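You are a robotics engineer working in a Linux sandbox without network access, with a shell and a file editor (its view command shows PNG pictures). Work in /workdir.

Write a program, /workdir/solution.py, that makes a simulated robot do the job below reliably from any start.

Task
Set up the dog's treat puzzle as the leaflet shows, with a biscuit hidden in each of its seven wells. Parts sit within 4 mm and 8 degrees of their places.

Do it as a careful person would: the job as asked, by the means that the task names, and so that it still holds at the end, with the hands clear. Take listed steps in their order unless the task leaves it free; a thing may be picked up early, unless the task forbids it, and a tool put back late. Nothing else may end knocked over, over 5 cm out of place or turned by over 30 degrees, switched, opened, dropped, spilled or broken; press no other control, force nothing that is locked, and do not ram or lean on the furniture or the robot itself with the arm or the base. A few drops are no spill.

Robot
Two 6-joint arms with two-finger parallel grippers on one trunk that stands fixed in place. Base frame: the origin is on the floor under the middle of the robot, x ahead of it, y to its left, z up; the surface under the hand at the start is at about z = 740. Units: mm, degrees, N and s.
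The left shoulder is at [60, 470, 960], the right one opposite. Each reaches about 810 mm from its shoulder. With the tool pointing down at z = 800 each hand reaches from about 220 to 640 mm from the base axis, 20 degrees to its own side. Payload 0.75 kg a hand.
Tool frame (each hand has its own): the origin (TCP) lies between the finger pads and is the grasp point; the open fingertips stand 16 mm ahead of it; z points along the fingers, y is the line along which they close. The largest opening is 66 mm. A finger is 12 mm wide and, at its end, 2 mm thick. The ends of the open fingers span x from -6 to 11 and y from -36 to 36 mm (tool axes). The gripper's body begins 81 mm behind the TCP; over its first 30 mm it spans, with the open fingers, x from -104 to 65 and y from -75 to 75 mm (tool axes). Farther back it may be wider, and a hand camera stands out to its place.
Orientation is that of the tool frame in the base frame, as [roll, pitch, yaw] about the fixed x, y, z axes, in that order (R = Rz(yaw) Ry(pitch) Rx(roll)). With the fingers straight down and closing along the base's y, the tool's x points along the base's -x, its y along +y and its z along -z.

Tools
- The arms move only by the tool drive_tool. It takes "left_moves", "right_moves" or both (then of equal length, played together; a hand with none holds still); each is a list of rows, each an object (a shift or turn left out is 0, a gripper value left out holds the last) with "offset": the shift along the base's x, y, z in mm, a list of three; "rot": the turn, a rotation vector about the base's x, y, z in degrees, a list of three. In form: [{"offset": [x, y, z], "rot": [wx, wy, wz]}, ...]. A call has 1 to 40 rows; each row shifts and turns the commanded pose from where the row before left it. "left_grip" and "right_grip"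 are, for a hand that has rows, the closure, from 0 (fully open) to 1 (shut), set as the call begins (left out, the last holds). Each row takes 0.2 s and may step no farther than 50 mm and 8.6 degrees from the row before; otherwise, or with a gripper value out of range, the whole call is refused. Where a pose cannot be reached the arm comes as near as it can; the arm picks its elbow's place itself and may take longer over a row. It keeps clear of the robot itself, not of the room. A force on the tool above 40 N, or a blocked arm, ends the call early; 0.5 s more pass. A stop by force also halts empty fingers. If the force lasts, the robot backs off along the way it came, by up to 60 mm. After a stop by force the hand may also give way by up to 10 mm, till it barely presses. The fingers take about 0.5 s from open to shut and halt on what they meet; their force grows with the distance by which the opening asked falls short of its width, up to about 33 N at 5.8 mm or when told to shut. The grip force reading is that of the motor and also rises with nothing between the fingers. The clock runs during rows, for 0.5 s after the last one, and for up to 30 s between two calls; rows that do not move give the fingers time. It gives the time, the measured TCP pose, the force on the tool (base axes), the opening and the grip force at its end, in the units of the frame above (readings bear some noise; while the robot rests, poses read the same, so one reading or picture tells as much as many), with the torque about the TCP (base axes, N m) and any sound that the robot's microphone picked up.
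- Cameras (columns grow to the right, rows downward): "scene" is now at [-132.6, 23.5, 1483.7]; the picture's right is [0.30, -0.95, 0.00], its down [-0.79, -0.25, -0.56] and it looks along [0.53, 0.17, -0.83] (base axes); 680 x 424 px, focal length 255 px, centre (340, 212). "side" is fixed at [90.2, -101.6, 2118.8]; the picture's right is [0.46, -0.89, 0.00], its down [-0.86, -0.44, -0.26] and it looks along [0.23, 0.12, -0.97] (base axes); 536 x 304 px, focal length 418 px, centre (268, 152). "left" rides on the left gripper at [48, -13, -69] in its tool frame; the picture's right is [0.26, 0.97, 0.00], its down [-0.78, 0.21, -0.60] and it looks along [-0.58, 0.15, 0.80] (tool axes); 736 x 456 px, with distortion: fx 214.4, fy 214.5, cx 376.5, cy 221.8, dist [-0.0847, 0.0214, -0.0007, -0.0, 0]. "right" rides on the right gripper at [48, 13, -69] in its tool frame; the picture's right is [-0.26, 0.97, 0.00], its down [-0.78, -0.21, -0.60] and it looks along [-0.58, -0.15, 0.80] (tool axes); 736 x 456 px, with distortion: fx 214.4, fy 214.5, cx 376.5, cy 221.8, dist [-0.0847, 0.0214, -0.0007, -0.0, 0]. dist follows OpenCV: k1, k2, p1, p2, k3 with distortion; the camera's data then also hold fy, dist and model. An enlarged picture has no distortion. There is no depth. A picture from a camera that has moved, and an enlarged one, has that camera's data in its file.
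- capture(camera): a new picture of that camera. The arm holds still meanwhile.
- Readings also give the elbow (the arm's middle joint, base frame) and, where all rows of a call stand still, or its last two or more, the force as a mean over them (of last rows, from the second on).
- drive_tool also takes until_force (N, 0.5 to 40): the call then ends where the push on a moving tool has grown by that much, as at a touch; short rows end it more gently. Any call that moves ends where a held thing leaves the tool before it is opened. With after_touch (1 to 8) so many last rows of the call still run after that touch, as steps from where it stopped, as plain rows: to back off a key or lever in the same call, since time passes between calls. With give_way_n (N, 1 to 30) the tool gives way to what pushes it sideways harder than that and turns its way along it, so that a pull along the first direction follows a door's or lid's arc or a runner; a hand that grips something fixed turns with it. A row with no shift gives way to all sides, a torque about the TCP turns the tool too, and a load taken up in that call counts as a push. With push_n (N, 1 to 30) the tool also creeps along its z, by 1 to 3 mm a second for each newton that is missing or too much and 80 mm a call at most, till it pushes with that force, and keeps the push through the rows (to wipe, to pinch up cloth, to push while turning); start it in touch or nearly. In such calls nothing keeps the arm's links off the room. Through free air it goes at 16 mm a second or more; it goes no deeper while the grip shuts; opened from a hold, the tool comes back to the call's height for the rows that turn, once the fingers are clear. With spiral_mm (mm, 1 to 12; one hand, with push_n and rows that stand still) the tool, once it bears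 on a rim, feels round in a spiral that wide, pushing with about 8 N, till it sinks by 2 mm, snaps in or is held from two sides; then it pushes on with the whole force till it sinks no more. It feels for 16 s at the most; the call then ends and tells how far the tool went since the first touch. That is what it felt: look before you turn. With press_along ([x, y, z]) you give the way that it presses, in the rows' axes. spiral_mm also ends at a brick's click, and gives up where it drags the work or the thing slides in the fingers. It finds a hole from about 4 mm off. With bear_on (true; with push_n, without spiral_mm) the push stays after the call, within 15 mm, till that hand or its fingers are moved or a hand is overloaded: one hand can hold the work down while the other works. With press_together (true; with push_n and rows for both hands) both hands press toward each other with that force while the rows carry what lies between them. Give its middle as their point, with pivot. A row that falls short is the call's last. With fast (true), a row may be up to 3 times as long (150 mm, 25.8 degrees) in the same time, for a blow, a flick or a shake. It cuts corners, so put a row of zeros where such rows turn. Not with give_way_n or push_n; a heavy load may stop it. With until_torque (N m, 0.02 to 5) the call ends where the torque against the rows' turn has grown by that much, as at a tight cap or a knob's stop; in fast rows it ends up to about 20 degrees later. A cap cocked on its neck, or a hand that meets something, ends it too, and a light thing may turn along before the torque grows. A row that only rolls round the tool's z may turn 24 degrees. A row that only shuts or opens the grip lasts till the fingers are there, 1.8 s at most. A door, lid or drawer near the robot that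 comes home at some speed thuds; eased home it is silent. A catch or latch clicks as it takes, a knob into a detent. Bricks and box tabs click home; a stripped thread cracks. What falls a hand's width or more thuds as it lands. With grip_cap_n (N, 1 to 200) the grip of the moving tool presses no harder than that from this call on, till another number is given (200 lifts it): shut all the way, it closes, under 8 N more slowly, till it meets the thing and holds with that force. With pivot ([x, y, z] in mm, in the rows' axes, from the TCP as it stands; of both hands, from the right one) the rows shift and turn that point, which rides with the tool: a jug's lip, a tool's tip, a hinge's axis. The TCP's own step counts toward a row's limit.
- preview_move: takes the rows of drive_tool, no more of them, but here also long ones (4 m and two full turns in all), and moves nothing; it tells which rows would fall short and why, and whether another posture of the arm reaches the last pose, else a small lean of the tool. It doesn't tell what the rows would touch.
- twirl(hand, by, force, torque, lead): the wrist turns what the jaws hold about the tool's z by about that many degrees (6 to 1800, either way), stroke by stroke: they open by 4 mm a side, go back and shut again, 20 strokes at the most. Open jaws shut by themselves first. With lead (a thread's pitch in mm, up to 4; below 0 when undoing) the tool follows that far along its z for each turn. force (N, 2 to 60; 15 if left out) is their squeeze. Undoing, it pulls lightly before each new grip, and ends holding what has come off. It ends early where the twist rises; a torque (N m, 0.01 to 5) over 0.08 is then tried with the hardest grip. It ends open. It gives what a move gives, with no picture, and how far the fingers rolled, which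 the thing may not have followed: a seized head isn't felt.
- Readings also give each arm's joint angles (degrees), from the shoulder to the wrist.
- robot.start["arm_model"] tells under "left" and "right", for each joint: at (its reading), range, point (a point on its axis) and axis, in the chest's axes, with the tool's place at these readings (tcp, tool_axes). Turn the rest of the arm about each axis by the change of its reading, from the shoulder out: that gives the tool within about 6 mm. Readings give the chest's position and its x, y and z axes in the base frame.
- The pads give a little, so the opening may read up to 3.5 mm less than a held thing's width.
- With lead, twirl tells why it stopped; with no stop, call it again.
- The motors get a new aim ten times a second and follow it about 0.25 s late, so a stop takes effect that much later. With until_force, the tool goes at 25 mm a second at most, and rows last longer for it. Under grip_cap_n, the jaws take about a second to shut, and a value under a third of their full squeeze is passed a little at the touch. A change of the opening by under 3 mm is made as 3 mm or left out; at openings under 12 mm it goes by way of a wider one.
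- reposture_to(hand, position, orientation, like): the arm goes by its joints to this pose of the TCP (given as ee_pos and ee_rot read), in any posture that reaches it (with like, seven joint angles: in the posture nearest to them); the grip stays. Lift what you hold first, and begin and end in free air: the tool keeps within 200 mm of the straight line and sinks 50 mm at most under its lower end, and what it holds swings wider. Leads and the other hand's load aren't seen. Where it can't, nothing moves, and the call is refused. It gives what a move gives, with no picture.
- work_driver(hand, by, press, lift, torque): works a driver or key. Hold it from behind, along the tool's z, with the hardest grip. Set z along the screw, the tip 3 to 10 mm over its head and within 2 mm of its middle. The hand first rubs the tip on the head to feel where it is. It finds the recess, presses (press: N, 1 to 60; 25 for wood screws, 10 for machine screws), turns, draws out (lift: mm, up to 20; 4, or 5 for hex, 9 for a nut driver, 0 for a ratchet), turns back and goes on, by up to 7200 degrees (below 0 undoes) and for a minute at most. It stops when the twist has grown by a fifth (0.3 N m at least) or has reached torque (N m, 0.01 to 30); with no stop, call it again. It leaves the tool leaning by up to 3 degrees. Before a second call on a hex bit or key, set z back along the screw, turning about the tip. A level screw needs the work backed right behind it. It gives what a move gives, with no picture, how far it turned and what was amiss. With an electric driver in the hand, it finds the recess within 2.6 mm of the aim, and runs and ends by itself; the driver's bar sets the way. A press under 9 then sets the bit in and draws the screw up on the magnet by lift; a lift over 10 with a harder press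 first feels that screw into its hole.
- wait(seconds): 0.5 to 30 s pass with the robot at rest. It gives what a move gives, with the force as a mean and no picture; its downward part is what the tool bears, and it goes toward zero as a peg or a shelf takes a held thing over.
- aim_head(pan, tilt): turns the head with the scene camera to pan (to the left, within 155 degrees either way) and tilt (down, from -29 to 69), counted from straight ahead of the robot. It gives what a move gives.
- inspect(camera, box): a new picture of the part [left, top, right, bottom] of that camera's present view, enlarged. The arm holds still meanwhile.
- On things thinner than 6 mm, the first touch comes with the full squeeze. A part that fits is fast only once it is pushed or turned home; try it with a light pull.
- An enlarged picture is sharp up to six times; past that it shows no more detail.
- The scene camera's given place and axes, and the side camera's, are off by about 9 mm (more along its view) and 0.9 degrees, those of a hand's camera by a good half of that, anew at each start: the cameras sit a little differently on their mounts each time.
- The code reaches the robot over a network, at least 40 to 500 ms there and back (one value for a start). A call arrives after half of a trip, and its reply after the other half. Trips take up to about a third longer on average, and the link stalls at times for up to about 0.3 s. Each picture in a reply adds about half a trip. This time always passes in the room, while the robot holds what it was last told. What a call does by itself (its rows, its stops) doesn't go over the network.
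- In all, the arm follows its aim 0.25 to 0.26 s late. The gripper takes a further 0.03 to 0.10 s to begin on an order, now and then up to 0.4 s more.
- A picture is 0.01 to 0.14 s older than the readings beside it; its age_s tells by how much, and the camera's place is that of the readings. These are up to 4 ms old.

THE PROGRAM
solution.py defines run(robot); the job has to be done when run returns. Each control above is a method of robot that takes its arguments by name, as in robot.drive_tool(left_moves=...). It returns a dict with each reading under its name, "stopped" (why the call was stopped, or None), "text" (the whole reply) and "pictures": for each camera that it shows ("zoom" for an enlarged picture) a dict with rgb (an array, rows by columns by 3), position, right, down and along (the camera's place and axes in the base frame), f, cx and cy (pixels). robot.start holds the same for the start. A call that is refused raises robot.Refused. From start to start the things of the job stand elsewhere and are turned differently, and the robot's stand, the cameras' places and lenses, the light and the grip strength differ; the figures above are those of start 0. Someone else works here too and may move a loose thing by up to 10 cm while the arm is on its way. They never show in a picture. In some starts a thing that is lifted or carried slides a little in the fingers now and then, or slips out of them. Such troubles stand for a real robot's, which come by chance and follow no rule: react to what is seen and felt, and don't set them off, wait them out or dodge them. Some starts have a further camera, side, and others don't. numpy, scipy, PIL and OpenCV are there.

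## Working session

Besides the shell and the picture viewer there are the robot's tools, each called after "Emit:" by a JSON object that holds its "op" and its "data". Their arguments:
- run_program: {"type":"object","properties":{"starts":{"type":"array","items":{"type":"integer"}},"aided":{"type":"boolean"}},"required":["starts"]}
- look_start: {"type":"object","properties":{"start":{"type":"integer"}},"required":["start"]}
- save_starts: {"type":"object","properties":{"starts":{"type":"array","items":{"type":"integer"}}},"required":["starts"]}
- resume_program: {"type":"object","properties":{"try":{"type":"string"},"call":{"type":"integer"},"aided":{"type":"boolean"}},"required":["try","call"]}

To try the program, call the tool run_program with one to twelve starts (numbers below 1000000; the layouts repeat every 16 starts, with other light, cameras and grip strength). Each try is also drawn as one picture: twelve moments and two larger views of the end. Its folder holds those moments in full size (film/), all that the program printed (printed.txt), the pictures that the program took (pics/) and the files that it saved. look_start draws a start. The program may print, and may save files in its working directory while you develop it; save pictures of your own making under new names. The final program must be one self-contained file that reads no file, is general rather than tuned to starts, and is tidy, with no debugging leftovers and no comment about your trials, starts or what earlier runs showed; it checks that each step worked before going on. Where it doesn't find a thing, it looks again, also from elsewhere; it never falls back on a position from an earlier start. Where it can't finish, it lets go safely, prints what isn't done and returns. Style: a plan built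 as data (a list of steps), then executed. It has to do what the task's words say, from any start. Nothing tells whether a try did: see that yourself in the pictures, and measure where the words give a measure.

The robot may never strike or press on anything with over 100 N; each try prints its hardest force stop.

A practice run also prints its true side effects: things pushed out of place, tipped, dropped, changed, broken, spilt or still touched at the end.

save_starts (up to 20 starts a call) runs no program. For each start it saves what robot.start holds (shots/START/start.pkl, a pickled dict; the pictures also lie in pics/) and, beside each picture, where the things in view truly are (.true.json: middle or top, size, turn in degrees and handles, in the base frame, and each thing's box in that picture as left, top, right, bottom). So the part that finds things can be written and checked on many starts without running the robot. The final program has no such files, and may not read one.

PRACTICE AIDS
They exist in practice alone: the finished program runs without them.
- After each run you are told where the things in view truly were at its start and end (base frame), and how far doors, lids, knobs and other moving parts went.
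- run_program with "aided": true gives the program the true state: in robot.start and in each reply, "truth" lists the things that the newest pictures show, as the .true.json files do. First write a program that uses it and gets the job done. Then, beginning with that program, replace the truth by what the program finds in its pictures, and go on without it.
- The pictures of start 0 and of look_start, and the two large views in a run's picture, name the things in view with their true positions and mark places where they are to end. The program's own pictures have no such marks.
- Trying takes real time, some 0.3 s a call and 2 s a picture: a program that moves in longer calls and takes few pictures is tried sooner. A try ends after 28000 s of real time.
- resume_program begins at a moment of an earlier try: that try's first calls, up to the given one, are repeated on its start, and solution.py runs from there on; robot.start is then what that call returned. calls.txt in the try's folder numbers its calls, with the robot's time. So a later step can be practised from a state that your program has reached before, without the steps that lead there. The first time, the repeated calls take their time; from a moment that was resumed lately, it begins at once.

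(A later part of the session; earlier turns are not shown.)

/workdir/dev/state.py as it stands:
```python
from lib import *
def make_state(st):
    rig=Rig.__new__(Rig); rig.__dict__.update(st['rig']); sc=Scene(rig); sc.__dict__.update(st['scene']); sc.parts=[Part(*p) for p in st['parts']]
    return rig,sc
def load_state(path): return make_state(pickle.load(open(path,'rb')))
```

```bash
cd /workdir && for d in runs/013_start?; do grep -B2 "SEAT" $d/dev.txt | grep -v '^--' | paste - - - | sed -E 's/ +/ /g; s/track //g; s/\[[0-9]+\] //2g' | awk -v d=${d: -1} '{print d, $0}' ; done | grep -E "biscuit" | sed -E 's/true \[[^]]*\] tilt [0-9]+//1; s/biscuit//g; s/yaw -?[0-9.]+//g' | cut -c1-200
```

```text
0 [43]  0.74 at [-95.9 45. 9.5] lean 0.2  	 0.80 at [-95.8 45.3 10. ] lean 2.4  true [-95.2 45.7 9.6] tilt 0	SEAT  [-96. 45.2]
0 [58]  0.64 at [-80.1 -43.1 9.8] lean 0.1  	 0.73 at [-80.2 -42.9 10.6] lean 2.7  true [-80.8 -43.6 9.6] tilt 0	SEAT  [-80.2 -43.1]
0 [75]  0.67 at [-30.8 45.2 9.8] lean 0.1  	 0.77 at [-31.4 45.9 10.3] lean 3.6  true [-30.2 44.5 9.6] tilt 0	SEAT  [-30.9 45.1]
0 [89]  0.73 at [-26. -43.6 10. ] lean 0.1  	 0.83 at [-25.9 -42.6 10.1] lean 4.0  true [-26.8 -44.5 9.6] tilt 0	SEAT  [-26.3 -43.7]
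0 [103]  0.80 at [ 27.8 -42.4 10.1] lean 0.1  	 0.82 at [ 27.5 -41.3 9.4] lean 3.9  true [ 27.2 -43.5 9.6] tilt 0	SEAT  [ 27.9 -42.7]
0 [120]  0.76 at [33.2 45.8 9.6] lean 0.1  	 0.81 at [32.6 46.6 9. ] lean 3.3  true [33.8 44.4 9.6] tilt 0	SEAT  [33.2 45.8]
0 [139]  0.88 at [95.9 46.5 9.5] lean 0.2  	 0.91 at [95.3 47.1 9. ] lean 2.5  true [95.8 45.3 9.6] tilt 0	SEAT  [95.9 46.5]
1 [42]  0.68 at [-95.7 46.3 9.5] lean 0.0  	 0.81 at [-96. 46.9 9.9] lean 3.2  true [-96.2 45.7 9.6] tilt 0	SEAT  [-96.2 47. ]
1 [57]  0.67 at [-79.9 -42.4 9.2] lean 0.1  	 0.80 at [-79.7 -41.9 10.2] lean 3.7  true [-78.8 -43.6 9.6] tilt 0	SEAT  [-79.5 -41.8]
1 [71]  0.72 at [-32.2 45.1 9.8] lean 0.0  	 0.77 at [-32.4 45.7 9.7] lean 2.9  true [-32.2 44.6 9.6] tilt 0	SEAT  [-32.1 45.1]
1 [89]  0.66 at [-26.5 -43.8 9.6] lean 0.1  	 0.78 at [-26.2 -43.1 10.2] lean 3.9  true [-25.8 -44.6 9.6] tilt 0	SEAT  [-26.1 -43.1]
1 [106]  0.81 at [ 27.5 -43.7 9.8] lean 0.0  	 0.82 at [ 27.4 -42.5 9. ] lean 3.5  true [ 28.2 -44.5 9.6] tilt 0	SEAT  [ 27.4 -43.6]
1 [124]  0.86 at [32.4 45.6 8.8] lean 0.0  	 0.89 at [32.4 46. 8.6] lean 1.7  true [31.8 45.5 9.6] tilt 0	SEAT  [32.4 45.7]
1 [255]  0.88 at [95.7 45.5 9.2] lean 0.0  	 0.88 at [95.4 45.8 8.6] lean 1.6  true [95.8 45.3 9.6] tilt 0	SEAT  [95.6 45.4]
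2 [46]  0.76 at [-96.8 46. 9. ] lean 0.1  	 0.80 at [-96.6 46.5 9. ] lean 2.4  true [-97. 45. 9.6] tilt 0	SEAT  [-96.6 46.1]
2 [76]  0.79 at [-81.6 -42.7 9.7] lean 0.1  	 0.80 at [-81.8 -42.4 10.2] lean 1.9  true [-81. -44. 9.6] tilt 0	SEAT  [-81.4 -42.8]
2 [93]  0.59 at [-31.5 45.6 9.4] lean 0.1  	 0.75 at [-31.2 45.3 10.8] lean 3.3  true [-31. 45. 9.6] tilt 0	SEAT  [-31.3 45.4]
2 [107]  0.56 at [-27.1 -43.2 9.4] lean 0.1  	 0.77 at [-27.3 -43. 11.9] lean 4.4  true [-27. -44. 9.6] tilt 0	SEAT  None
2 [121]  0.16 at [-25.9 -41.3 9.5] lean 0.0  	 0.57 at [-28.9 -37.5 16.1] lean 6.0  true [-27. -43. 9.6] tilt 0	SEAT  None
2 [180]  0.70 at [-26. -42.5 9.8] lean 0.2  	 0.79 at [-26. -42.2 11.8] lean 4.3  true [-26. -44. 9.6] tilt 0	SEAT  [-26. -42.8]
2 [250]  0.51 at [ 28.4 -41.9 9.6] lean 0.1  	 0.51 at [ 26.3 -42.4 12.3] lean 2.3  true [ 28. -43. 15.6] tilt 40	SEAT  [ 28.3 -41.7]
2 [286]  0.80 at [33.3 45.7 9.5] lean 0.0  	 0.84 at [33.3 45.8 11.3] lean 0.8  true [33. 46. 9.6] tilt 0	SEAT  [33.1 45.9]
2 [307]  0.81 at [95.6 46.3 9.3] lean 0.1  	 0.81 at [95.4 46.5 9.3] lean 1.3  true [95. 47. 9.6] tilt 0	SEAT  [95.6 46.2]
3 [55]  0.75 at [-96.5 45.5 9.4] lean 0.1  	 0.78 at [-96.5 45.6 9.9] lean 2.1  true [-97. 45. 9.6] tilt 0	SEAT  [-96.4 45.4]
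3 [85]  0.76 at [-81. -43.1 10. ] lean 0.0  	 0.77 at [-81.2 -42.3 9.7] lean 2.8  true [-81. -44. 9.6] tilt 0	SEAT  [-80.9 -42.9]
3 [100]  0.48 at [-31.7 45.4 9.7] lean 0.0  	 0.70 at [-31.3 45. 11.5] lean 3.0  true [-32. 45. 9.6] tilt 0	SEAT  [-31.2 45.1]
3 [115]  0.56 at [-26.9 -43.2 9.7] lean 0.2  	 0.76 at [-26.7 -43.1 12.1] lean 4.0  true [-27. -43. 9.6] tilt 0	SEAT  [-26.6 -42.8]
3 [131]  0.73 at [ 28.1 -42. 9.6] lean 0.1  	 0.78 at [ 27.8 -41.4 9.9] lean 4.4  true [ 28. -43. 9.6] tilt 0	SEAT  [ 28.5 -42. ]
3 [147]  0.67 at [31.9 47.1 9.8] lean 0.1  	 0.77 at [31.5 47.3 10.9] lean 3.3  true [32. 47. 9.6] tilt 0	SEAT  [32.1 47.2]
3 [164]  0.78 at [96.3 46.6 9.4] lean 0.2  	 0.80 at [96.1 47.3 9. ] lean 2.8  true [97. 46. 9.6] tilt 0	SEAT  [96.6 46.6]
4 [44]  0.58 at [-96. 46.7 9.3] lean 0.1  	 0.78 at [-95.9 46.3 11. ] lean 2.8  true [-95.8 46.3 9.6] tilt 0	SEAT  [-95.8 46.2]
4 [63]  0.61 at [-80.2 -42.2 9.5] lean 0.0  	 0.77 at [-80.9 -41. 10. ] lean 5.5  true [-79.3 -42.4 9.6] tilt 0	SEAT  None
4 [77]  0.16 at [-81.4 -42.8 9.5] lean 0.1  	 0.67 at [-82.3 -38.8 16. ] lean 5.1  true [-79.3 -42.4 9.6] tilt 0	SEAT  None
4 [116]  0.57 at [-80.5 -42.4 9.4] lean 0.1  	 0.75 at [-80.5 -42.4 11.8] lean 3.8  true [-79.3 -42.4 9.6] tilt 0	SEAT  [-80.6 -42.4]
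4 [134]  0.58 at [-32.6 45.9 9.8] lean 0.0  	 0.75 at [-32.5 45.8 11.6] lean 3.0  true [-32.8 45.4 9.6] tilt 0	SEAT  [-32.4 45.8]
4 [182]  0.69 at [-26.1 -43.5 9.9] lean 0.1  	 0.79 at [-26.3 -42.5 10.3] lean 4.7  true [-25.2 -43.4 9.6] tilt 0	SEAT  [-26. -43.4]
4 [202]  0.80 at [ 26.4 -41.9 10.2] lean 0.1  	 0.81 at [ 26.5 -41.8 10.5] lean 1.2  true [ 26.7 -41.5 9.6] tilt 0	SEAT  [ 26.4 -41.6]
5 [43]  0.80 at [-95.3 46.2 9.6] lean 0.2  	 0.81 at [-95. 46.4 9.3] lean 1.2  true [-96. 46. 9.6] tilt 0	SEAT  [-95.5 46.3]
5 [58]  0.65 at [-81.9 -43. 9.5] lean 0.2  	 0.76 at [-82. -43.5 10.9] lean 2.1  true [-82. -44. 9.6] tilt 0	SEAT  [-81.7 -43. ]
5 [77]  0.68 at [-32.5 45.5 9.4] lean 0.1  	 0.73 at [-32.8 45.1 10.5] lean 1.8  true [-33. 45. 9.6] tilt 0	SEAT  [-32.5 45.4]
5 [107]  0.74 at [-27.1 -42.8 9.8] lean 0.2  	 0.76 at [-27.1 -43.1 11.2] lean 1.3  true [-27. -44. 9.6] tilt 0	SEAT  [-27.2 -42.9]
5 [139]  0.79 at [ 26.9 -42.8 9.5] lean 0.1  	 0.79 at [ 27.2 -43. 10.6] lean 1.5  true [ 27. -43. 9.6] tilt 0	SEAT  [ 26.9 -42.6]
5 [190]  0.78 at [31.3 46.1 9.3] lean 0.1  	 0.78 at [31.3 46.3 9.7] lean 1.6  true [31. 46. 9.6] tilt 0	SEAT  [31.2 46.1]
5 [206]  0.70 at [95.8 45.2 9.9] lean 0.0  	 0.77 at [95.9 45.1 10.8] lean 1.9  true [96. 45. 9.6] tilt 0	SEAT  [95.9 45.2]
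6 [43]  0.73 at [-96.8 46.1 9.6] lean 0.1  	 0.79 at [-96.7 46.4 10.1] lean 2.9  true [-97. 45.9 9.6] tilt 0	SEAT  [-97. 46.1]
6 [115]  0.79 at [-80.9 -43.6 9.7] lean 0.1  	 0.81 at [-80.8 -41.9 8. ] lean 4.1  true [-80.3 -44.5 9.6] tilt 0	SEAT  [-81. -43.4]
6 [130]  0.68 at [-32.3 45.2 9.4] lean 0.0  	 0.79 at [-32.6 45.8 10. ] lean 3.3  true [-31.9 45.3 9.6] tilt 0	SEAT  [-32.2 45.4]
6 [144]  0.73 at [-26. -43.6 9.3] lean 0.1  	 0.82 at [-25.6 -42.9 9.6] lean 3.3  true [-25.2 -44.4 9.6] tilt 0	SEAT  [-25.9 -43.5]
6 [161]  0.81 at [ 27.8 -43. 9.8] lean 0.0  	 0.83 at [ 27.5 -41.9 9.1] lean 3.9  true [ 29.1 -43.1 9.6] tilt 0	SEAT  [ 28. -43.]
6 [176]  0.73 at [33. 46.1 9.7] lean 0.1  	 0.83 at [32.7 47. 9.8] lean 3.6  true [33.3 46.8 9.6] tilt 0	SEAT  [32.9 46.3]
6 [194]  0.83 at [95. 44.9 9.9] lean 0.1  	 0.87 at [95. 45.1 11.5] lean 1.0  true [95.4 45.5 9.6] tilt 0	SEAT  [94.9 45. ]
7 [44]  0.83 at [-95.3 46.9 9. ] lean 0.2  	 0.84 at [-95.4 47. 9.5] lean 1.0  true [-94.4 46.8 9.6] tilt 0	SEAT  [-95.1 46.9]
7 [58]  0.77 at [-80.9 -43.8 9.5] lean 0.1  	 0.79 at [-80.6 -43.6 9.9] lean 1.9  true [-80.2 -44.1 9.6] tilt 0	SEAT  [-80.8 -43.7]
7 [91]  0.73 at [-31.1 45.3 9.6] lean 0.1  	 0.79 at [-31.6 45.8 9.7] lean 2.9  true [-30.7 44.6 9.6] tilt 0	SEAT  [-31.3 45.4]
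7 [107]  0.72 at [-26.8 -43.6 9.6] lean 0.1  	 0.78 at [-26.8 -42.7 9.5] lean 3.3  true [-27.8 -44.7 9.6] tilt 0	SEAT  [-27. -43.6]
7 [123]  0.64 at [ 28.1 -43.6 9.8] lean 0.0  	 0.64 at [ 27.6 -42.2 8.9] lean 4.7  true [ 27.6 -44. 9.6] tilt 0	SEAT  [ 27.9 -43.6]
7 [138]  0.88 at [31.8 46.5 9.6] lean 0.1  	 0.88 at [31.7 46.5 9.7] lean 0.7  true [32.6 46.3 9.6] tilt 0	SEAT  [31.8 46.6]
7 [156]  0.89 at [95.8 47.5 9.7] lean 0.1  	 0.90 at [95.4 47.5 9.7] lean 1.6  true [96. 47. 9.6] tilt 0	SEAT  [95.9 47.3]
```

```bash
cd /workdir && sed -n '/^\[236\] STEP/,/^\[251\]/p' runs/013_start2/dev.txt | cut -c1-200 | head -40; python3 dev/show.py 013_start2:250:0 013_start2:250:1 013_start2:250:w 013_start2:121:1 013_start2:107:1 013_start4:63:1 013_start4:77:1 013_start7:123:1
```

```text
(no output)
```

View /workdir/pics/m1.png

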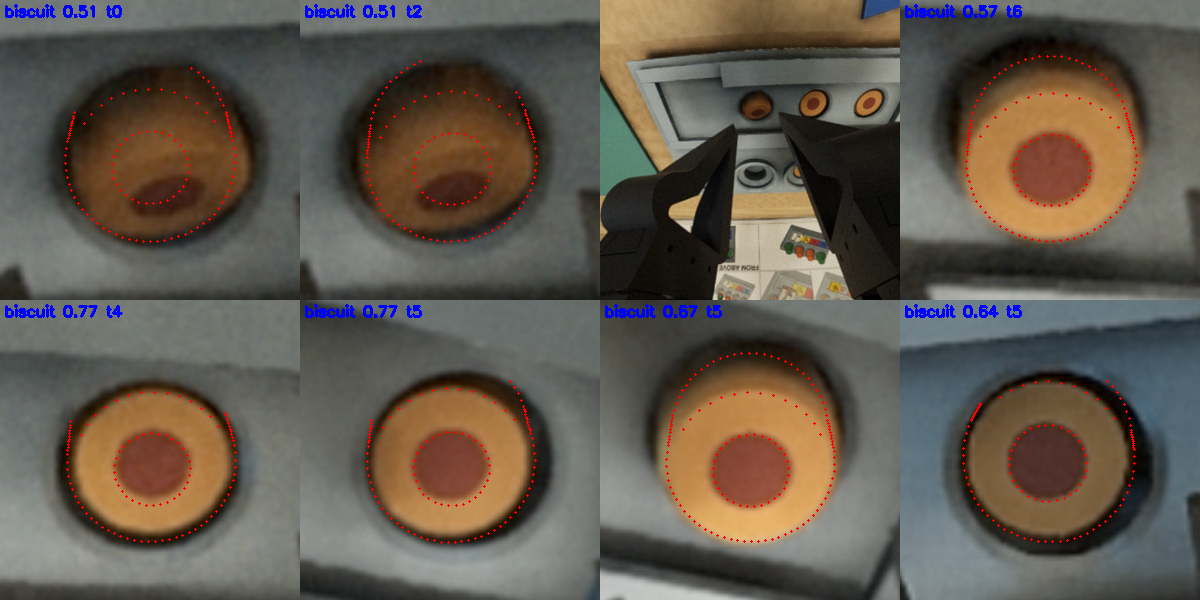

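```bash
cd /workdir && awk -F'[][]' '$2>=234 && $2<=251' runs/013_start2/dev.txt | cut -c1-200; echo; awk -F'[][]' '$2>=126 && $2<=141' runs/013_start2/dev.txt | cut -c1-200 | head -30
```

```text
[234] SURVEY 14 front 246.0 [('bon', 0.98), ('blu', 0.98), ('red', 0.97), ('yel', 0.94), ('bis', 0.82), ('ora', 0.81), ('gre', 0.8), ('ora', 0.8), ('gre', 0.75), ('bis', 0.48)]
[234] STEP 4 put biscuit to (27.0, -43.0) t 664 cpu 106 real 804
[234] TAKE biscuit 0.48 at [471.6 -47.7   0.1] lean 0.0 yaw -89.6 right tilt 0 cost 1.2 final True
[235]   follow right [ 395.  -467.4  810.1] -> [-0.5  0.4  0.4 -0.   0.1 -0.2] q [  2.  15. 123.  -3.  40.   2.]
[236]   found biscuit 0.51 at [471.9 -41.9   5.4] lean 9.0 yaw -89.8 true [472.  -44.   -0.5] tilt 0
[237]   follow right [ 396.6 -473.5  784. ] -> [-0.1 -0.9  0.5  0.1  0.1 -0.1] q [ -4.  17. 128.  12.  28.   4.]
[238]   track biscuit 0.42 at [472. -41.   6.] lean 9.1 yaw -89.8 true [472.  -44.   -0.5] tilt 0
[239]   move right [  2.7   2.7 -16.5   0.   -0.1   0.1] -> [-1.8 -0.   0.3 -0.6 -0.1  0.2] F [ 0.1 -0.5  3.6]
[240]   move right [ 1.8  0.  -0.3  0.6  0.1 -0.2] -> [-0.  -0.3 -0.1  0.4 -0.6 -0.7] F [0.4 0.3 3. ]
[241]   gap 0 -> 25.5 force 7.6 moved [ 0.5 -0.3 -0.3]
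[241] TOOK ('right', 0, 340, 1.5, True)
[242]   follow right [406.5 -17.1 812. ] -> [-1.6  0.3 -0.8  0.4  0.1 -0. ] q [54. 52. 55. -2. 68. 44.]
[243]   board 0.74/614 off [-0.   0.  -0.  -0.1 -0.2  0.3] rest [-0.   0.  -0.  -0.  -0.1  0.2]
[243]   track biscuit 0.55 at [ 21.  -40.9  51.2] lean 1.8 yaw -60.0 true [ 22.  -46.   58.5] tilt 7
[244]   move right [ -0.4  -3.9 -18.5  -0.2   1.2   0. ] -> [ 1.8  0.8  1.7 -0.5 -1.  -0.1] F [1.4 2.6 1.9]
[245]   board 0.77/536 off [-0.1 -0.  -0.1 -0.   0.2  0.1] rest [-0.1 -0.  -0.1  0.   0.1  0.1]
[245]   track biscuit 0.60 at [ 24.4 -39.7  34.8] lean 2.1 yaw -60.1 true [ 25.  -45.   42.5] tilt 8
[246]   move right [ -3.2  -3.4 -12.5  -0.2   2.3   0.1] -> [-0.4  0.7  0.8 -1.1 -1.4  2.3] F [-6.2 -8.1  3.7]
[247]   board 0.72/475 off [-0.  -0.1 -0.1 -0.  -0.1 -0. ] rest [-0. -0. -0.  0. -0. -0.]
[247]   track biscuit 0.55 at [ 28.  -42.9  23.3] lean 2.7 yaw -57.7 true [ 29.  -48.   30.6] tilt 10
[247] FIT biscuit True 6
[248]   gap 33 -> 32.9 force 0.3 moved [-0.5  1.   0.3]
[249]   follow right [402.3 -21.5 815.9] -> [-0.4 -0.1 -0.6 -0.3  0.2  0.2] q [54. 53. 53. -3. 73. 42.]
[250]   board 0.78/592 off [-0.  -0.1  0.   0.2 -0.3 -0.2] rest [-0.  -0.1  0.   0.1 -0.2 -0.2]
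[250]   track biscuit 0.51 at [ 28.4 -41.9   9.6] lean 0.1 yaw -60.0 true [ 28.  -43.   15.6] tilt 40
[250]   track biscuit 0.51 at [ 26.3 -42.4  12.3] lean 2.3 yaw -60.0 true [ 28.  -43.   15.6] tilt 40
[250] SEAT biscuit [ 28.3 -41.7]
[250] STEP 5 put biscuit to (32.0, 46.0) t 714 cpu 110 real 857
[250] TAKE biscuit 0.82 at [ 436.  -158.2    0.4] lean 5.5 yaw -89.6 right tilt 15 cost 3.6 final True
[251]   follow right [ 282.7 -431.5  811.6] -> [ 0.7 -0.3  1.1 -0.3  0.3 -0.1] q [ 21.   3. 142. -19.  40. 113.]

[126]   move right [ -1.3  -0.5 -17.4  -0.    0.3  -0.1] -> [-0.1 -0.4 -0.1 -0.8  0.2 -0. ] F [ 0.1 -0.4  2.2]
[127]   gap 0 -> 25.2 force 6.2 moved [-0.2  0.9 -0.8]
[127] TOOK ('right', 15, 70, 4.5, True)
[128]   follow right [401.7  36.2 813.3] -> [-0.6 -0.4 -0.4 -0.1  0.3  0.1] q [ 60.  53.  54. -13.  58.  45.]
[129]   board 0.74/664 off [ 0.  -0.  -0.  -0.2 -0.3  0.3] rest [ 0.  -0.  -0.  -0.1 -0.2  0.2]
[129]   track biscuit 0.62 at [-32.1 -39.5  50.6] lean 2.4 yaw 40.1 true [-31.  -42.   52.5] tilt 3
[130]   move right [ -2.   -2.7 -17.8  -1.    1.5  -0.1] -> [ 0.7  0.5  4.6  0.1 -1.1  0.1] F [-3.5 -6.8  5.7]
[131]   move right [-0.7 -0.5 -4.6 -0.1  1.1 -0.1] -> [ 1.1  1.2  4.1  0.5 -1.2 -0.2] F [1.5 1.9 8.3]
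[132]   board 0.73/535 off [ 0.   0.   0.1  0.1 -0.1 -0.1] rest [ 0.   0.   0.   0.  -0.  -0.1]
[132]   track biscuit 0.51 at [-30.5 -40.5  37. ] lean 1.0 yaw 39.7 true [-30.  -43.   39.5] tilt 1
[133]   move right [-1.3 -1.7 -4.6 -0.1  0.4  0.3] -> [ 1.6  1.2  3.5  0.7  0.8 -0.3] F [-2.6 -3.3  7.7]
[134]   move right [ -3.3  -4.  -15.1  -1.7  -0.2   0.3] -> [ 3.3  4.1 11.9  1.2  0.2  0.3] F [ -5.4 -10.8  13.3]
[135]   board 0.72/519 off [ 0.1  0.  -0.  -0.1  0.1  0.1] rest [ 0.1  0.  -0.  -0.1  0.1  0.1]
[135]   track biscuit 0.60 at [-30.8 -37.9  35.2] lean 2.5 yaw 40.4 true [-29.  -43.   39.5] tilt 1
[136]   move right [-0.4 -0.7 -3.1 -0.2  0.2 -0. ] -> [ 0.7  0.6  2.9  0.3 -0.1  0.1] F [ 3.1  4.  11.7]
[137]   move right [-3.8 -1.2 -2.3 -1.2  1.3 -0.5] -> [ 1.9 -0.8  0.5  0.6 -0.9  0.4] F [-0.7 -4.8  6.4]
[138]   move right [-1.9  0.8 -0.5 -0.6  0.9 -0.4] -> [ 1.5 -1.   0.2  0.4 -0.9  0.4] F [ 0.4 -4.6  6.9]
[139]   move right [-2.9 -1.3 -9.8 -1.2  1.4 -0.4] -> [ 0.8  0.3  2.3  0.5 -1.   0.7] F [ 0.3 -1.3  8.1]
[140]   board 0.74/456 off [ 0.1  0.1 -0.  -0.2  0.1  0.4] rest [ 0.1  0.1 -0.  -0.2  0.1  0.3]
[140]   track biscuit 0.24 at [-27.3 -43.   24.6] lean 0.8 yaw 40.7 true [-26.  -45.   24.6] tilt 0
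[140]   track biscuit 0.73 at [-26.7 -44.2  39.3] lean 1.3 yaw 40.7 true [-26.  -45.   39.5] tilt 0
[140] FIT biscuit False 13
[141]   follow right [ 398.6 -470.8  762.2] -> [-0.9  0.5 -2.3 -0.4  0.3  0. ] q [  -6.   23.  126.   24.   28. -100.]
```

```bash
cd /workdir && for d in runs/013_start?; do grep -B2 "SEAT" $d/dev.txt | grep -v '^--' | paste - - - | sed -E 's/ +/ /g; s/track //g; s/\[[0-9]+\] //2g' | awk -v d=${d: -1} '{print d, $0}' ; done | grep -vE "biscuit" | sed -E 's/true \[[^]]*\] tilt [0-9]+( yaw -?[0-9]+)?//1; s/yaw -?[0-9.]+//g; s/(blue|red|yellow|bone|green|orange) //2g; s/SEAT \[.*/ok/; s/ at / /g; s/lean/l/g; s/[ \t]+/ /g' > /tmp/seats.txt; grep -E "None" /tmp/seats.txt | head -40; echo; grep -E "bone|green|orange" /tmp/seats.txt | head -40
```

```text
0 [385] green 0.57 [96.3 44.5 27.1] l 0.4 0.74 [102.5 45.2 26.2] l 9.0 true [95.8 44.3 27.5] tilt 0 SEAT None
1 [322] red 0.49 [ 84.4 -42.5 27.2] l 0.1 0.88 [ 82.8 -43.1 32.3] l 5.0 true [ 82.3 -42.4 31.5] tilt 8 SEAT None
1 [326] red 0.65 [ 83.9 -42.2 27.9] l 0.1 0.85 [ 83.9 -42.2 30.4] l 4.2 true [ 82.3 -42.4 31.5] tilt 8 SEAT None
2 [321] blue 0.62 [ 81.4 -41.9 27. ] l 0.2 0.93 [ 81.5 -43.2 29.4] l 1.3 true [ 82. -43. 27.5] tilt 0 SEAT None
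2 [333] blue 0.06 [ 53.3 -43. 27.1] l 0.1 0.92 [ 64.6 -43.1 28.3] l 1.1 true [ 65. -42. 27.5] tilt 0 SEAT None
2 [338] blue 0.66 [ 81.4 -41.7 27.4] l 0.1 0.92 [ 81. -42.1 30.1] l 0.2 true [ 81. -41. 27.5] tilt 0 SEAT None
2 [382] red 0.69 [ 80.2 -41.6 27. ] l 0.1 0.92 [ 79.9 -42.7 29.7] l 1.5 true [ 80. -43. 27.5] tilt 0 SEAT None
2 [440] yellow 0.63 [ 59. -43.5 27.2] l 0.0 0.92 [ 58.6 -43.5 30.7] l 1.8 true [ 59. -44. 27.5] tilt 0 SEAT None
2 [485] yellow 0.64 [ 63.1 -43.1 27.4] l 0.1 0.92 [ 62.6 -43.3 31. ] l 0.9 true [ 64.3 -43.1 27.5] tilt 0 SEAT None
2 [529] yellow 0.56 [ 61.3 -43. 27.3] l 0.0 0.90 [ 61.3 -43.1 30.9] l 2.1 true [ 61.3 -43.1 27.5] tilt 0 SEAT None
5 [253] red 0.53 [ 79.1 -43.3 26.5] l 0.1 0.89 [ 78.3 -43.3 29.7] l 1.3 true [ 78. -44. 27.5] tilt 0 SEAT None
5 [255] red 0.65 [ 78.9 -42.3 26.7] l 0.2 0.96 [ 78.5 -42.9 29.2] l 2.0 true [ 78. -44. 27.5] tilt 0 SEAT None
5 [275] red 0.64 [ 80.1 -41.7 26.7] l 0.1 0.90 [ 79.8 -42.7 29.7] l 2.2 true [ 80. -42. 27.5] tilt 0 SEAT None
5 [277] red 0.57 [ 80.4 -42.2 26.8] l 0.1 0.91 [ 79.6 -42.8 29.8] l 1.8 true [ 80. -42. 27.5] tilt 0 SEAT None
5 [318] yellow 0.63 [ 80.4 -43.6 26.6] l 0.1 0.92 [ 79.6 -43.3 30.5] l 1.4 true [ 80. -43. 27.5] tilt 0 SEAT None
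5 [320] yellow 0.66 [ 79.9 -42.4 26.9] l 0.1 0.92 [ 79.7 -42.9 30.3] l 2.5 true [ 80. -43. 27.5] tilt 0 SEAT None
5 [332] yellow 0.55 [ 81.4 -42.2 26.9] l 0.1 0.90 [ 78.8 -42.7 30.5] l 1.9 true [ 79. -42. 27.5] tilt 0 SEAT None
5 [334] yellow 0.64 [ 79.1 -42.3 26.7] l 0.1 0.89 [ 78.8 -43. 30.6] l 1.9 true [ 79. -42. 27.5] tilt 0 SEAT None
5 [374] yellow 0.72 [ 81.2 -41.9 27.1] l 0.1 0.96 [ 81. -42.9 29.9] l 2.2 true [ 80.2 -44.4 27.5] tilt 0 SEAT None
5 [376] yellow 0.64 [ 81.1 -42.4 27. ] l 0.1 0.95 [ 80.8 -43. 30.2] l 1.7 true [ 80.2 -44.4 27.5] tilt 0 SEAT None
5 [390] yellow 0.66 [ 79.7 -42.2 26.6] l 0.1 0.89 [ 79.6 -42.9 29.8] l 2.4 true [ 79.3 -43.4 27.5] tilt 0 SEAT None
5 [392] yellow 0.68 [ 79.7 -42.4 26.8] l 0.1 0.91 [ 79.5 -43.1 30.4] l 2.1 true [ 79.3 -43.4 27.5] tilt 0 SEAT None
5 [404] yellow 0.65 [ 80.4 -42.2 26.8] l 0.1 0.93 [ 80.1 -42.8 30.2] l 1.7 true [ 80.3 -43.4 27.5] tilt 0 SEAT None
5 [406] yellow 0.67 [ 80.5 -42.2 26.6] l 0.1 0.95 [ 80.2 -42.8 30.2] l 2.0 true [ 80.3 -43.4 27.5] tilt 0 SEAT None
5 [420] yellow 0.68 [ 79.8 -42.2 26.8] l 0.1 0.92 [ 79.6 -43. 30.5] l 2.1 true [ 79.3 -43.4 27.5] tilt 0 SEAT None
5 [422] yellow 0.67 [ 79.6 -42.3 26.7] l 0.1 0.91 [ 79.4 -43. 30.4] l 2.3 true [ 79.3 -43.4 27.5] tilt 0 SEAT None
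5 [436] yellow 0.68 [ 79.3 -42.3 26.8] l 0.0 0.87 [ 79.2 -42.8 29.6] l 2.1 true [ 79.3 -43.4 27.5] tilt 0 SEAT None
5 [438] yellow 0.59 [ 81.3 -42.3 27. ] l 0.1 0.89 [ 79.1 -42.8 29.9] l 2.6 true [ 79.3 -43.4 27.5] tilt 0 SEAT None
6 [317] yellow 0.76 [ 61.9 -43.4 27.2] l 0.1 0.95 [ 61.6 -43.6 30.8] l 0.8 true [ 62.1 -43.4 27.5] tilt 0 SEAT None
6 [348] yellow 0.76 [ 55.8 -42.5 26.9] l 0.1 0.94 [ 55.4 -42.4 30. ] l 1.6 true [ 56.5 -42.1 27.5] tilt 0 SEAT None
6 [362] yellow 0.42 [ 50.2 -43.7 27.3] l 0.1 0.81 [ 49.5 -38.8 35.1] l 2.3 true [ 48.1 -40.2 38.5] tilt 0 SEAT None
6 [375] yellow 0.69 [ 82.6 -43.6 27.2] l 0.0 0.94 [ 82.6 -43.7 29.7] l 2.5 true [ 81.8 -44.8 27.5] tilt 0 SEAT None
6 [396] yellow 0.65 [ 59.5 -42.4 27.6] l 0.1 0.91 [ 60.4 -42.9 31.1] l 0.6 true [ 61.7 -44.7 27.5] tilt 0 SEAT None
7 [231] yellow 0.72 [ 78.2 -41.4 27.1] l 0.1 0.86 [ 78.3 -43.1 30.3] l 1.5 true [ 78.9 -43.7 27.5] tilt 0 SEAT None

0 [296] bone 0.65 [ 82.1 -42.9 27.6] l 0.0 0.70 [ 82. -43.8 29.1] l 0.3 true [ 81.3 -43.4 27.9] tilt 0 ok
0 [311] green 0.60 [-96.2 46.9 26.9] l 0.1 0.72 [-96.1 48.5 25.5] l 1.3 true [-96.2 46.7 27.5] tilt 0 ok
0 [328] orange 0.71 [-31.8 46.3 27. ] l 0.1 0.83 [-32.8 48. 25.7] l 1.4 true [-31.2 45.6 27.5] tilt 0 ok
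0 [360] orange 0.63 [31.8 45.6 27.2] l 0.1 0.77 [33.4 47. 27. ] l 2.4 true [32.8 45.4 27.5] tilt 0 ok
0 [385] green 0.57 [96.3 44.5 27.1] l 0.4 0.74 [102.5 45.2 26.2] l 9.0 true [95.8 44.3 27.5] tilt 0 SEAT None
0 [387] green 0.56 [95.7 45.5 27. ] l 0.1 0.76 [94.4 44.6 27.4] l 2.2 true [95.8 44.3 27.5] tilt 0 ok
1 [420] bone 0.54 [ 81.6 -43.9 27.5] l 0.1 0.64 [ 81.1 -44. 29.4] l 2.2 true [ 82.3 -43.4 27.9] tilt 0 ok
1 [437] green 0.73 [-96.3 46.6 26.5] l 0.1 0.84 [-96. 47.6 25.9] l 1.3 true [-96.2 44.7 27.5] tilt 0 ok
1 [451] orange 0.63 [-31.8 46.1 26.9] l 0.1 0.76 [-30.6 47.7 26.2] l 2.7 true [-31.2 45.6 27.5] tilt 0 ok
1 [466] orange 0.68 [32.3 45.1 26.9] l 0.2 0.85 [34. 46.3 26.7] l 2.7 true [32.8 45.4 27.5] tilt 0 ok
1 [496] green 0.60 [96.1 44.9 26.8] l 0.4 0.83 [94.9 44.6 27.3] l 2.7 true [96.8 46.3 27.5] tilt 0 ok
3 [354] bone 0.52 [ 81.2 -43.9 27.6] l 0.0 0.69 [ 81.2 -44.5 29.7] l 0.9 true [ 81. -44. 27.9] tilt 0 ok
3 [370] green 0.63 [-95.7 45.4 26.6] l 0.3 0.84 [-94.4 45.3 26.6] l 2.3 true [-97. 45. 27.5] tilt 0 ok
3 [384] orange 0.71 [-31.8 46. 26.5] l 0.2 0.80 [-31. 47.2 25.4] l 1.0 true [-33. 46. 27.5] tilt 0 ok
3 [400] orange 0.64 [31.1 45.9 27. ] l 0.1 0.73 [30.5 45.2 27.6] l 1.9 true [32. 46. 27.5] tilt 0 ok
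3 [414] green 0.63 [95.2 45.9 27.4] l 0.0 0.75 [95.2 44.7 28.1] l 1.7 true [96. 46. 27.5] tilt 0 ok
5 [568] bone 0.65 [ 79.6 -43.3 27.1] l 0.1 0.72 [ 79.8 -44.1 28.3] l 0.7 true [ 79.3 -42.4 27.9] tilt 0 ok
5 [583] green 0.56 [-97. 45.7 27.2] l 0.2 0.83 [-97.6 46.6 26.8] l 3.0 true [-96.2 45.7 27.5] tilt 0 ok
5 [599] orange 0.58 [-31.9 45.3 27.1] l 0.3 0.67 [-30.1 44.7 26.6] l 3.0 true [-32.2 46.6 27.5] tilt 0 ok
5 [633] orange 0.61 [32.7 45.5 27.1] l 0.3 0.72 [33.7 45.7 26. ] l 2.0 true [30.8 46.5 27.5] tilt 0 ok
5 [648] green 0.69 [94.6 46.6 26.8] l 0.2 0.81 [93.6 49.4 24.7] l 1.1 true [95.8 47.3 27.5] tilt 0 ok
6 [512] bone 0.74 [ 81.2 -42.8 27.5] l 0.0 0.78 [ 81.2 -43. 28.3] l 0.2 true [ 81.3 -43.2 27.9] tilt 0 ok
6 [527] green 0.68 [-95.7 45.8 26.5] l 0.1 0.78 [-95.9 47.2 25.8] l 1.9 true [-97.2 45.2 27.5] tilt 0 ok
7 [285] bone 0.75 [ 80. -42.4 27.4] l 0.2 0.78 [ 80. -42.4 27.9] l 0.3 true [ 79.8 -42.6 27.9] tilt 0 ok
7 [300] green 0.77 [-97.4 46.3 26.9] l 0.1 0.80 [-98. 46.8 26.5] l 0.5 true [-96.3 45.6 27.5] tilt 0 ok
7 [319] orange 0.63 [-31.9 46.3 27.1] l 0.2 0.77 [-31.1 48. 26.4] l 1.7 true [-30.9 46.6 27.5] tilt 0 ok
7 [337] orange 0.62 [32.3 46.3 26.4] l 0.3 0.85 [34.5 48.8 23.9] l 1.2 true [31.6 46.2 27.5] tilt 0 ok
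7 [387] green 0.55 [95.8 44.7 27. ] l 0.2 0.87 [94.9 44.2 27.9] l 2.7 true [96.2 45.1 27.5] tilt 0 ok
```

```bash
cd /workdir && python3 dev/show.py 013_start2:236 013_start2:238 013_start2:243 013_start2:247 013_start2:129 013_start2:132 013_start5:318:0 013_start5:318:1 013_start2:338:0 013_start2:338:1 013_start1:322:1 013_start0:385:1
```

```text
(no output)
```

View /workdir/pics/m1.png

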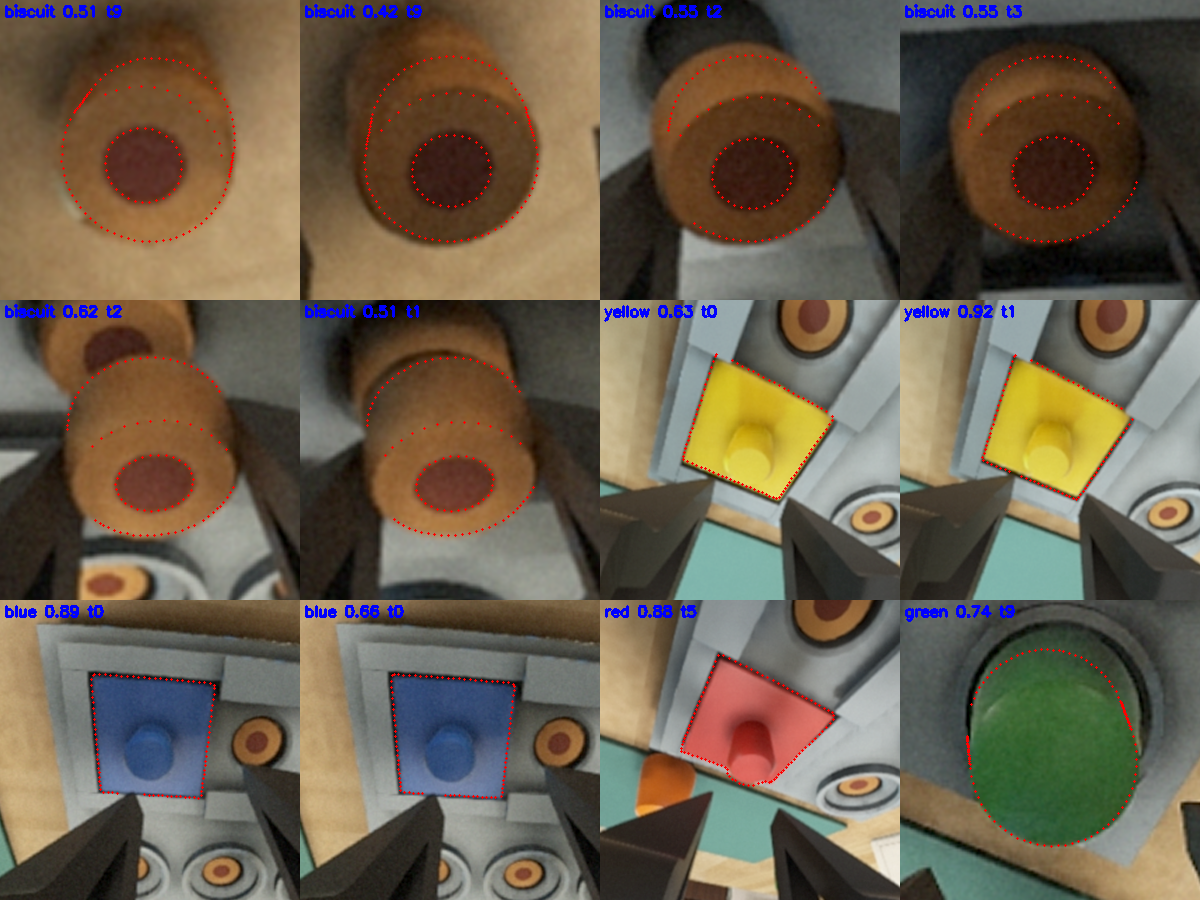

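```bash
cd /workdir && awk -F'[][]' '$2>=487 && $2<=520' runs/013_start5/dev.txt | grep -v "board 0" | cut -c1-170 | sed -E 's/ +/ /g' | head -42; echo; awk -F'[][]' '$2>=341 && $2<=351' runs/013_start7/dev.txt | grep -v "board 0"| cut -c1-170| sed -E 's/ +/ /g'
```

```text
[487] track bone 0.62 at [-380.1 89.2 4.7] lean 7.4 yaw -8.9 true [-382.5 87.7 3.9] tilt 8 yaw -9
[488] move left [ 2.3 -1.1 -17.9 -0.1 0.1 -0.1] -> [-0.8 -0.3 -1. 0.7 -0.2 0.1] F [-6. 0.1 3. ]
[489] gap 0 -> 13.1 force 19.5 moved [ 1.1 -0.7 -0.2]
[489] TOOK ('left', 20, 270, 1.4, True)
[490] follow left [468.6 4.1 824.4] -> [ 0.4 -0. 0.9 -0.2 -0.2 0. ] q [-53. 55. 48. 17. 66. -65.]
[491] track bone 0.45 at [ 84.7 -45.5 51.4] lean 2.2 yaw 0.1 true [ 84.3 -39.5 52. ] tilt 3 yaw 0
[492] move left [ 3.3 1.2 -9.5 1.4 -1.1 -0. ] -> [ 0.9 1.2 0.3 -1.6 1.1 0.1] F [-3.9 4.9 1.5]
[493] track bone 0.49 at [ 82.5 -41.2 42.3] lean 2.4 yaw 0.2 true [ 82.4 -34.4 43. ] tilt 3 yaw 0
[494] move left [ -3. 1.9 -15.6 2.8 -0. -0.2] -> [ 2.9 -1.2 7.1 -2. 0.1 0.1] F [-7.8 10.3 4.8]
[495] track bone 0.52 at [ 80.9 -41.4 34.2] lean 1.1 yaw 0.1 true [ 81.4 -35.4 34. ] tilt 2 yaw 0
[496] move left [ 0.7 -0.9 4.8 -0.4 -0.3 0. ] -> [-0.6 0.4 -1.8 -0. 0.3 -0. ] F [ 7.5 -10.6 -3.4]
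[497] move left [-0.4 -1.3 4.8 0.8 -0.8 -0.1] -> [-0.5 -0.5 0.5 -1.1 0.6 -0.2] F [ 7.8 -11. -3.1]
[498] move left [ 0.5 0.5 -0.5 1.1 -0.6 0.2] -> [ 0.5 0.6 0.8 -1.1 0.5 -0.1] F [ 8.2 -10.9 -3.9]
[499] move left [ -2.7 2.4 -16.1 2.2 0.3 0.1] -> [ 2.7 -1.4 6.8 -1.5 -0.2 -0.3] F [-5.7 7.4 5.2]
[500] track bone 0.53 at [ 80.7 -41.1 33.6] lean 0.6 yaw -0.2 true [ 81.4 -34.4 34. ] tilt 2 yaw 0
[501] move left [ 0.7 -1. 5.2 -0.4 -0.3 -0. ] -> [-0.3 1.6 -4.3 0.3 0.6 0.2] F [ 6.5 -8.3 -3.2]
[502] move left [-0.9 -2.3 7.3 0. -0.9 0. ] -> [ 0.2 1. -3.6 -0.1 0.8 0.2] F [ 1.8 -2.2 -3.8]
[503] move left [ -2.4 2.1 -11.8 1.3 0.1 -0.2] -> [ 1.8 -2.1 7.3 -1.2 -0.2 -0. ] F [-0.7 0.4 7.8]
[504] track bone 0.52 at [ 81.7 -42. 33.8] lean 0.6 yaw -0.1 true [ 82.4 -35.4 34. ] tilt 2 yaw 0
[505] move left [ 0.7 -1. 5.1 -0.4 -0.3 0. ] -> [-0.7 0.2 1.8 -0.1 0. -0.1] F [ 7.1 -9.4 -4.5]
[506] move left [ -1.9 3. -14.2 1.5 0.7 0.2] -> [ 0.5 -0.9 7. -1. -0.2 0. ] F [-5.1 5.6 7.2]
[507] track bone 0.53 at [ 80.3 -43.2 33.5] lean 0.8 yaw 0.1 true [ 80.4 -37.4 34. ] tilt 2 yaw 0
[508] move left [ 0.8 -1.1 5.5 -0.4 -0.3 0. ] -> [ 0.4 -2. 2.2 -0.2 0. -0.3] F [ 4. -4.8 -3.2]
[509] move left [ -1.4 3.9 -14.6 1.5 1.3 0.2] -> [ 1.2 -1.5 6.9 -0.9 -1. -0.1] F [-6.2 7.8 4. ]
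[510] track bone 0.52 at [ 80.9 -42.1 33.4] lean 1.1 yaw -0.1 true [ 81.4 -36.4 34. ] tilt 2 yaw 0
[511] move left [ 0.8 -1.1 5.4 -0.4 -0.3 -0. ] -> [-0.7 0.6 1.8 -0. -0. -0.1] F [ 2.9 -4.3 -4.8]
[512] move left [ -1.3 2. -14.3 1.3 1.7 0.2] -> [ 0.9 -1.5 7.1 -1. -1.4 0.7] F [-4.9 8.2 3.7]
[513] track bone 0.52 at [ 81. -42.1 33.4] lean 1.5 yaw 0.7 true [ 81.4 -36.4 34. ] tilt 2 yaw 1
[514] move left [ 0.8 -1.1 5.4 -0.4 -0.3 -0. ] -> [-0.2 0.6 0.4 0.2 0.2 0. ] F [ 5. -5.4 -2.3]
[515] move left [ -1.8 1.9 -12.9 1.1 1.9 -0.8] -> [ 0.8 -0.5 6.8 -0.6 -1.8 0.4] F [-7.5 11.2 6.4]
[516] track bone 0.52 at [ 79.8 -42.2 33. ] lean 2.0 yaw 0.6 true [ 80.4 -36.4 33. ] tilt 2 yaw 1
[517] move left [ 0.8 -1.1 5.8 -0.4 -0.3 0. ] -> [-0.4 -1.5 -0.4 -0. 0.3 -0.5] F [ 6.4 -7.6 -3.4]
[518] move left [ -0.8 3.1 -12.2 1.1 2.3 -0.1] -> [ 0.4 -2.6 6.9 -0.7 -2.1 -0.2] F [-4.9 7.4 6.7]
[519] track bone 0.52 at [ 82. -42.2 33.1] lean 2.2 yaw -0.2 true [ 82.4 -36.4 34. ] tilt 2 yaw 0
[520] move left [ 0.8 -1.1 5.8 -0.4 -0.3 -0. ] -> [-1.4 0. 1.5 -0. 0.1 -0.1] F [ 9.6 -13.9 -2.8]

[341] track green 0.77 at [-265.5 237.7 -2.6] lean 0.2 yaw -82.3 true [-266.7 235.3 -0.5] tilt 0
[342] move left [ 1.6 -0.9 -22.6 -0.3 -0.7 -0. ] -> [-0.3 0.8 -0.6 0. 0.1 0.2] F [-8.9 1.5 3.1]
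[343] gap 0 -> 38.6 force 7.4 moved [ 0.6 -0.8 -2.5]
[343] TOOK ('left', 40, 310, 5.6, True)
[344] follow left [ 468.4 -107.7 832.1] -> [-1.7 -1.7 3.5 -0.3 -0.3 -0.6] q [-50. 59. 45. -20. 39. 28.]
[345] track green 0.74 at [101.5 48.4 53.3] lean 3.5 yaw 79.4 true [100.1 46.5 52.5] tilt 3
[346] move left [ 0.6 2.7 -12.5 2.3 1.8 0.6] -> [-1.3 0. 0.2 -0.6 -1.3 1.9] F [-2.7 3.2 2. ]
[347] move left [ -0.4 2.1 -13.6 1.5 2. -1.9] -> [-0.5 -1.1 4.8 -1.3 -1. 2.8] F [-7. 10.2 4.3]
[348] track green 0.66 at [97.2 45.4 32.4] lean 2.3 yaw 82.8 true [95.2 44.9 32.5] tilt 1
[349] move left [ 0.5 0.7 -5.4 2.5 1.2 -2.9] -> [-1.6 1.1 -1.8 -2.1 -1.7 1.9] F [ 5.9 -6. 6.4]
[350] track green 0.69 at [98.9 47.5 28. ] lean 7.3 yaw 81.8 true [96.2 45.1 27.5] tilt 0
[350] FIT green False 7
[351] follow left [703.6 226.1 797.6] -> [ 1.9 0.9 -0.5 0.1 -0.2 0.2] q [-13. 63. 45. -36. 45. 56.]
```

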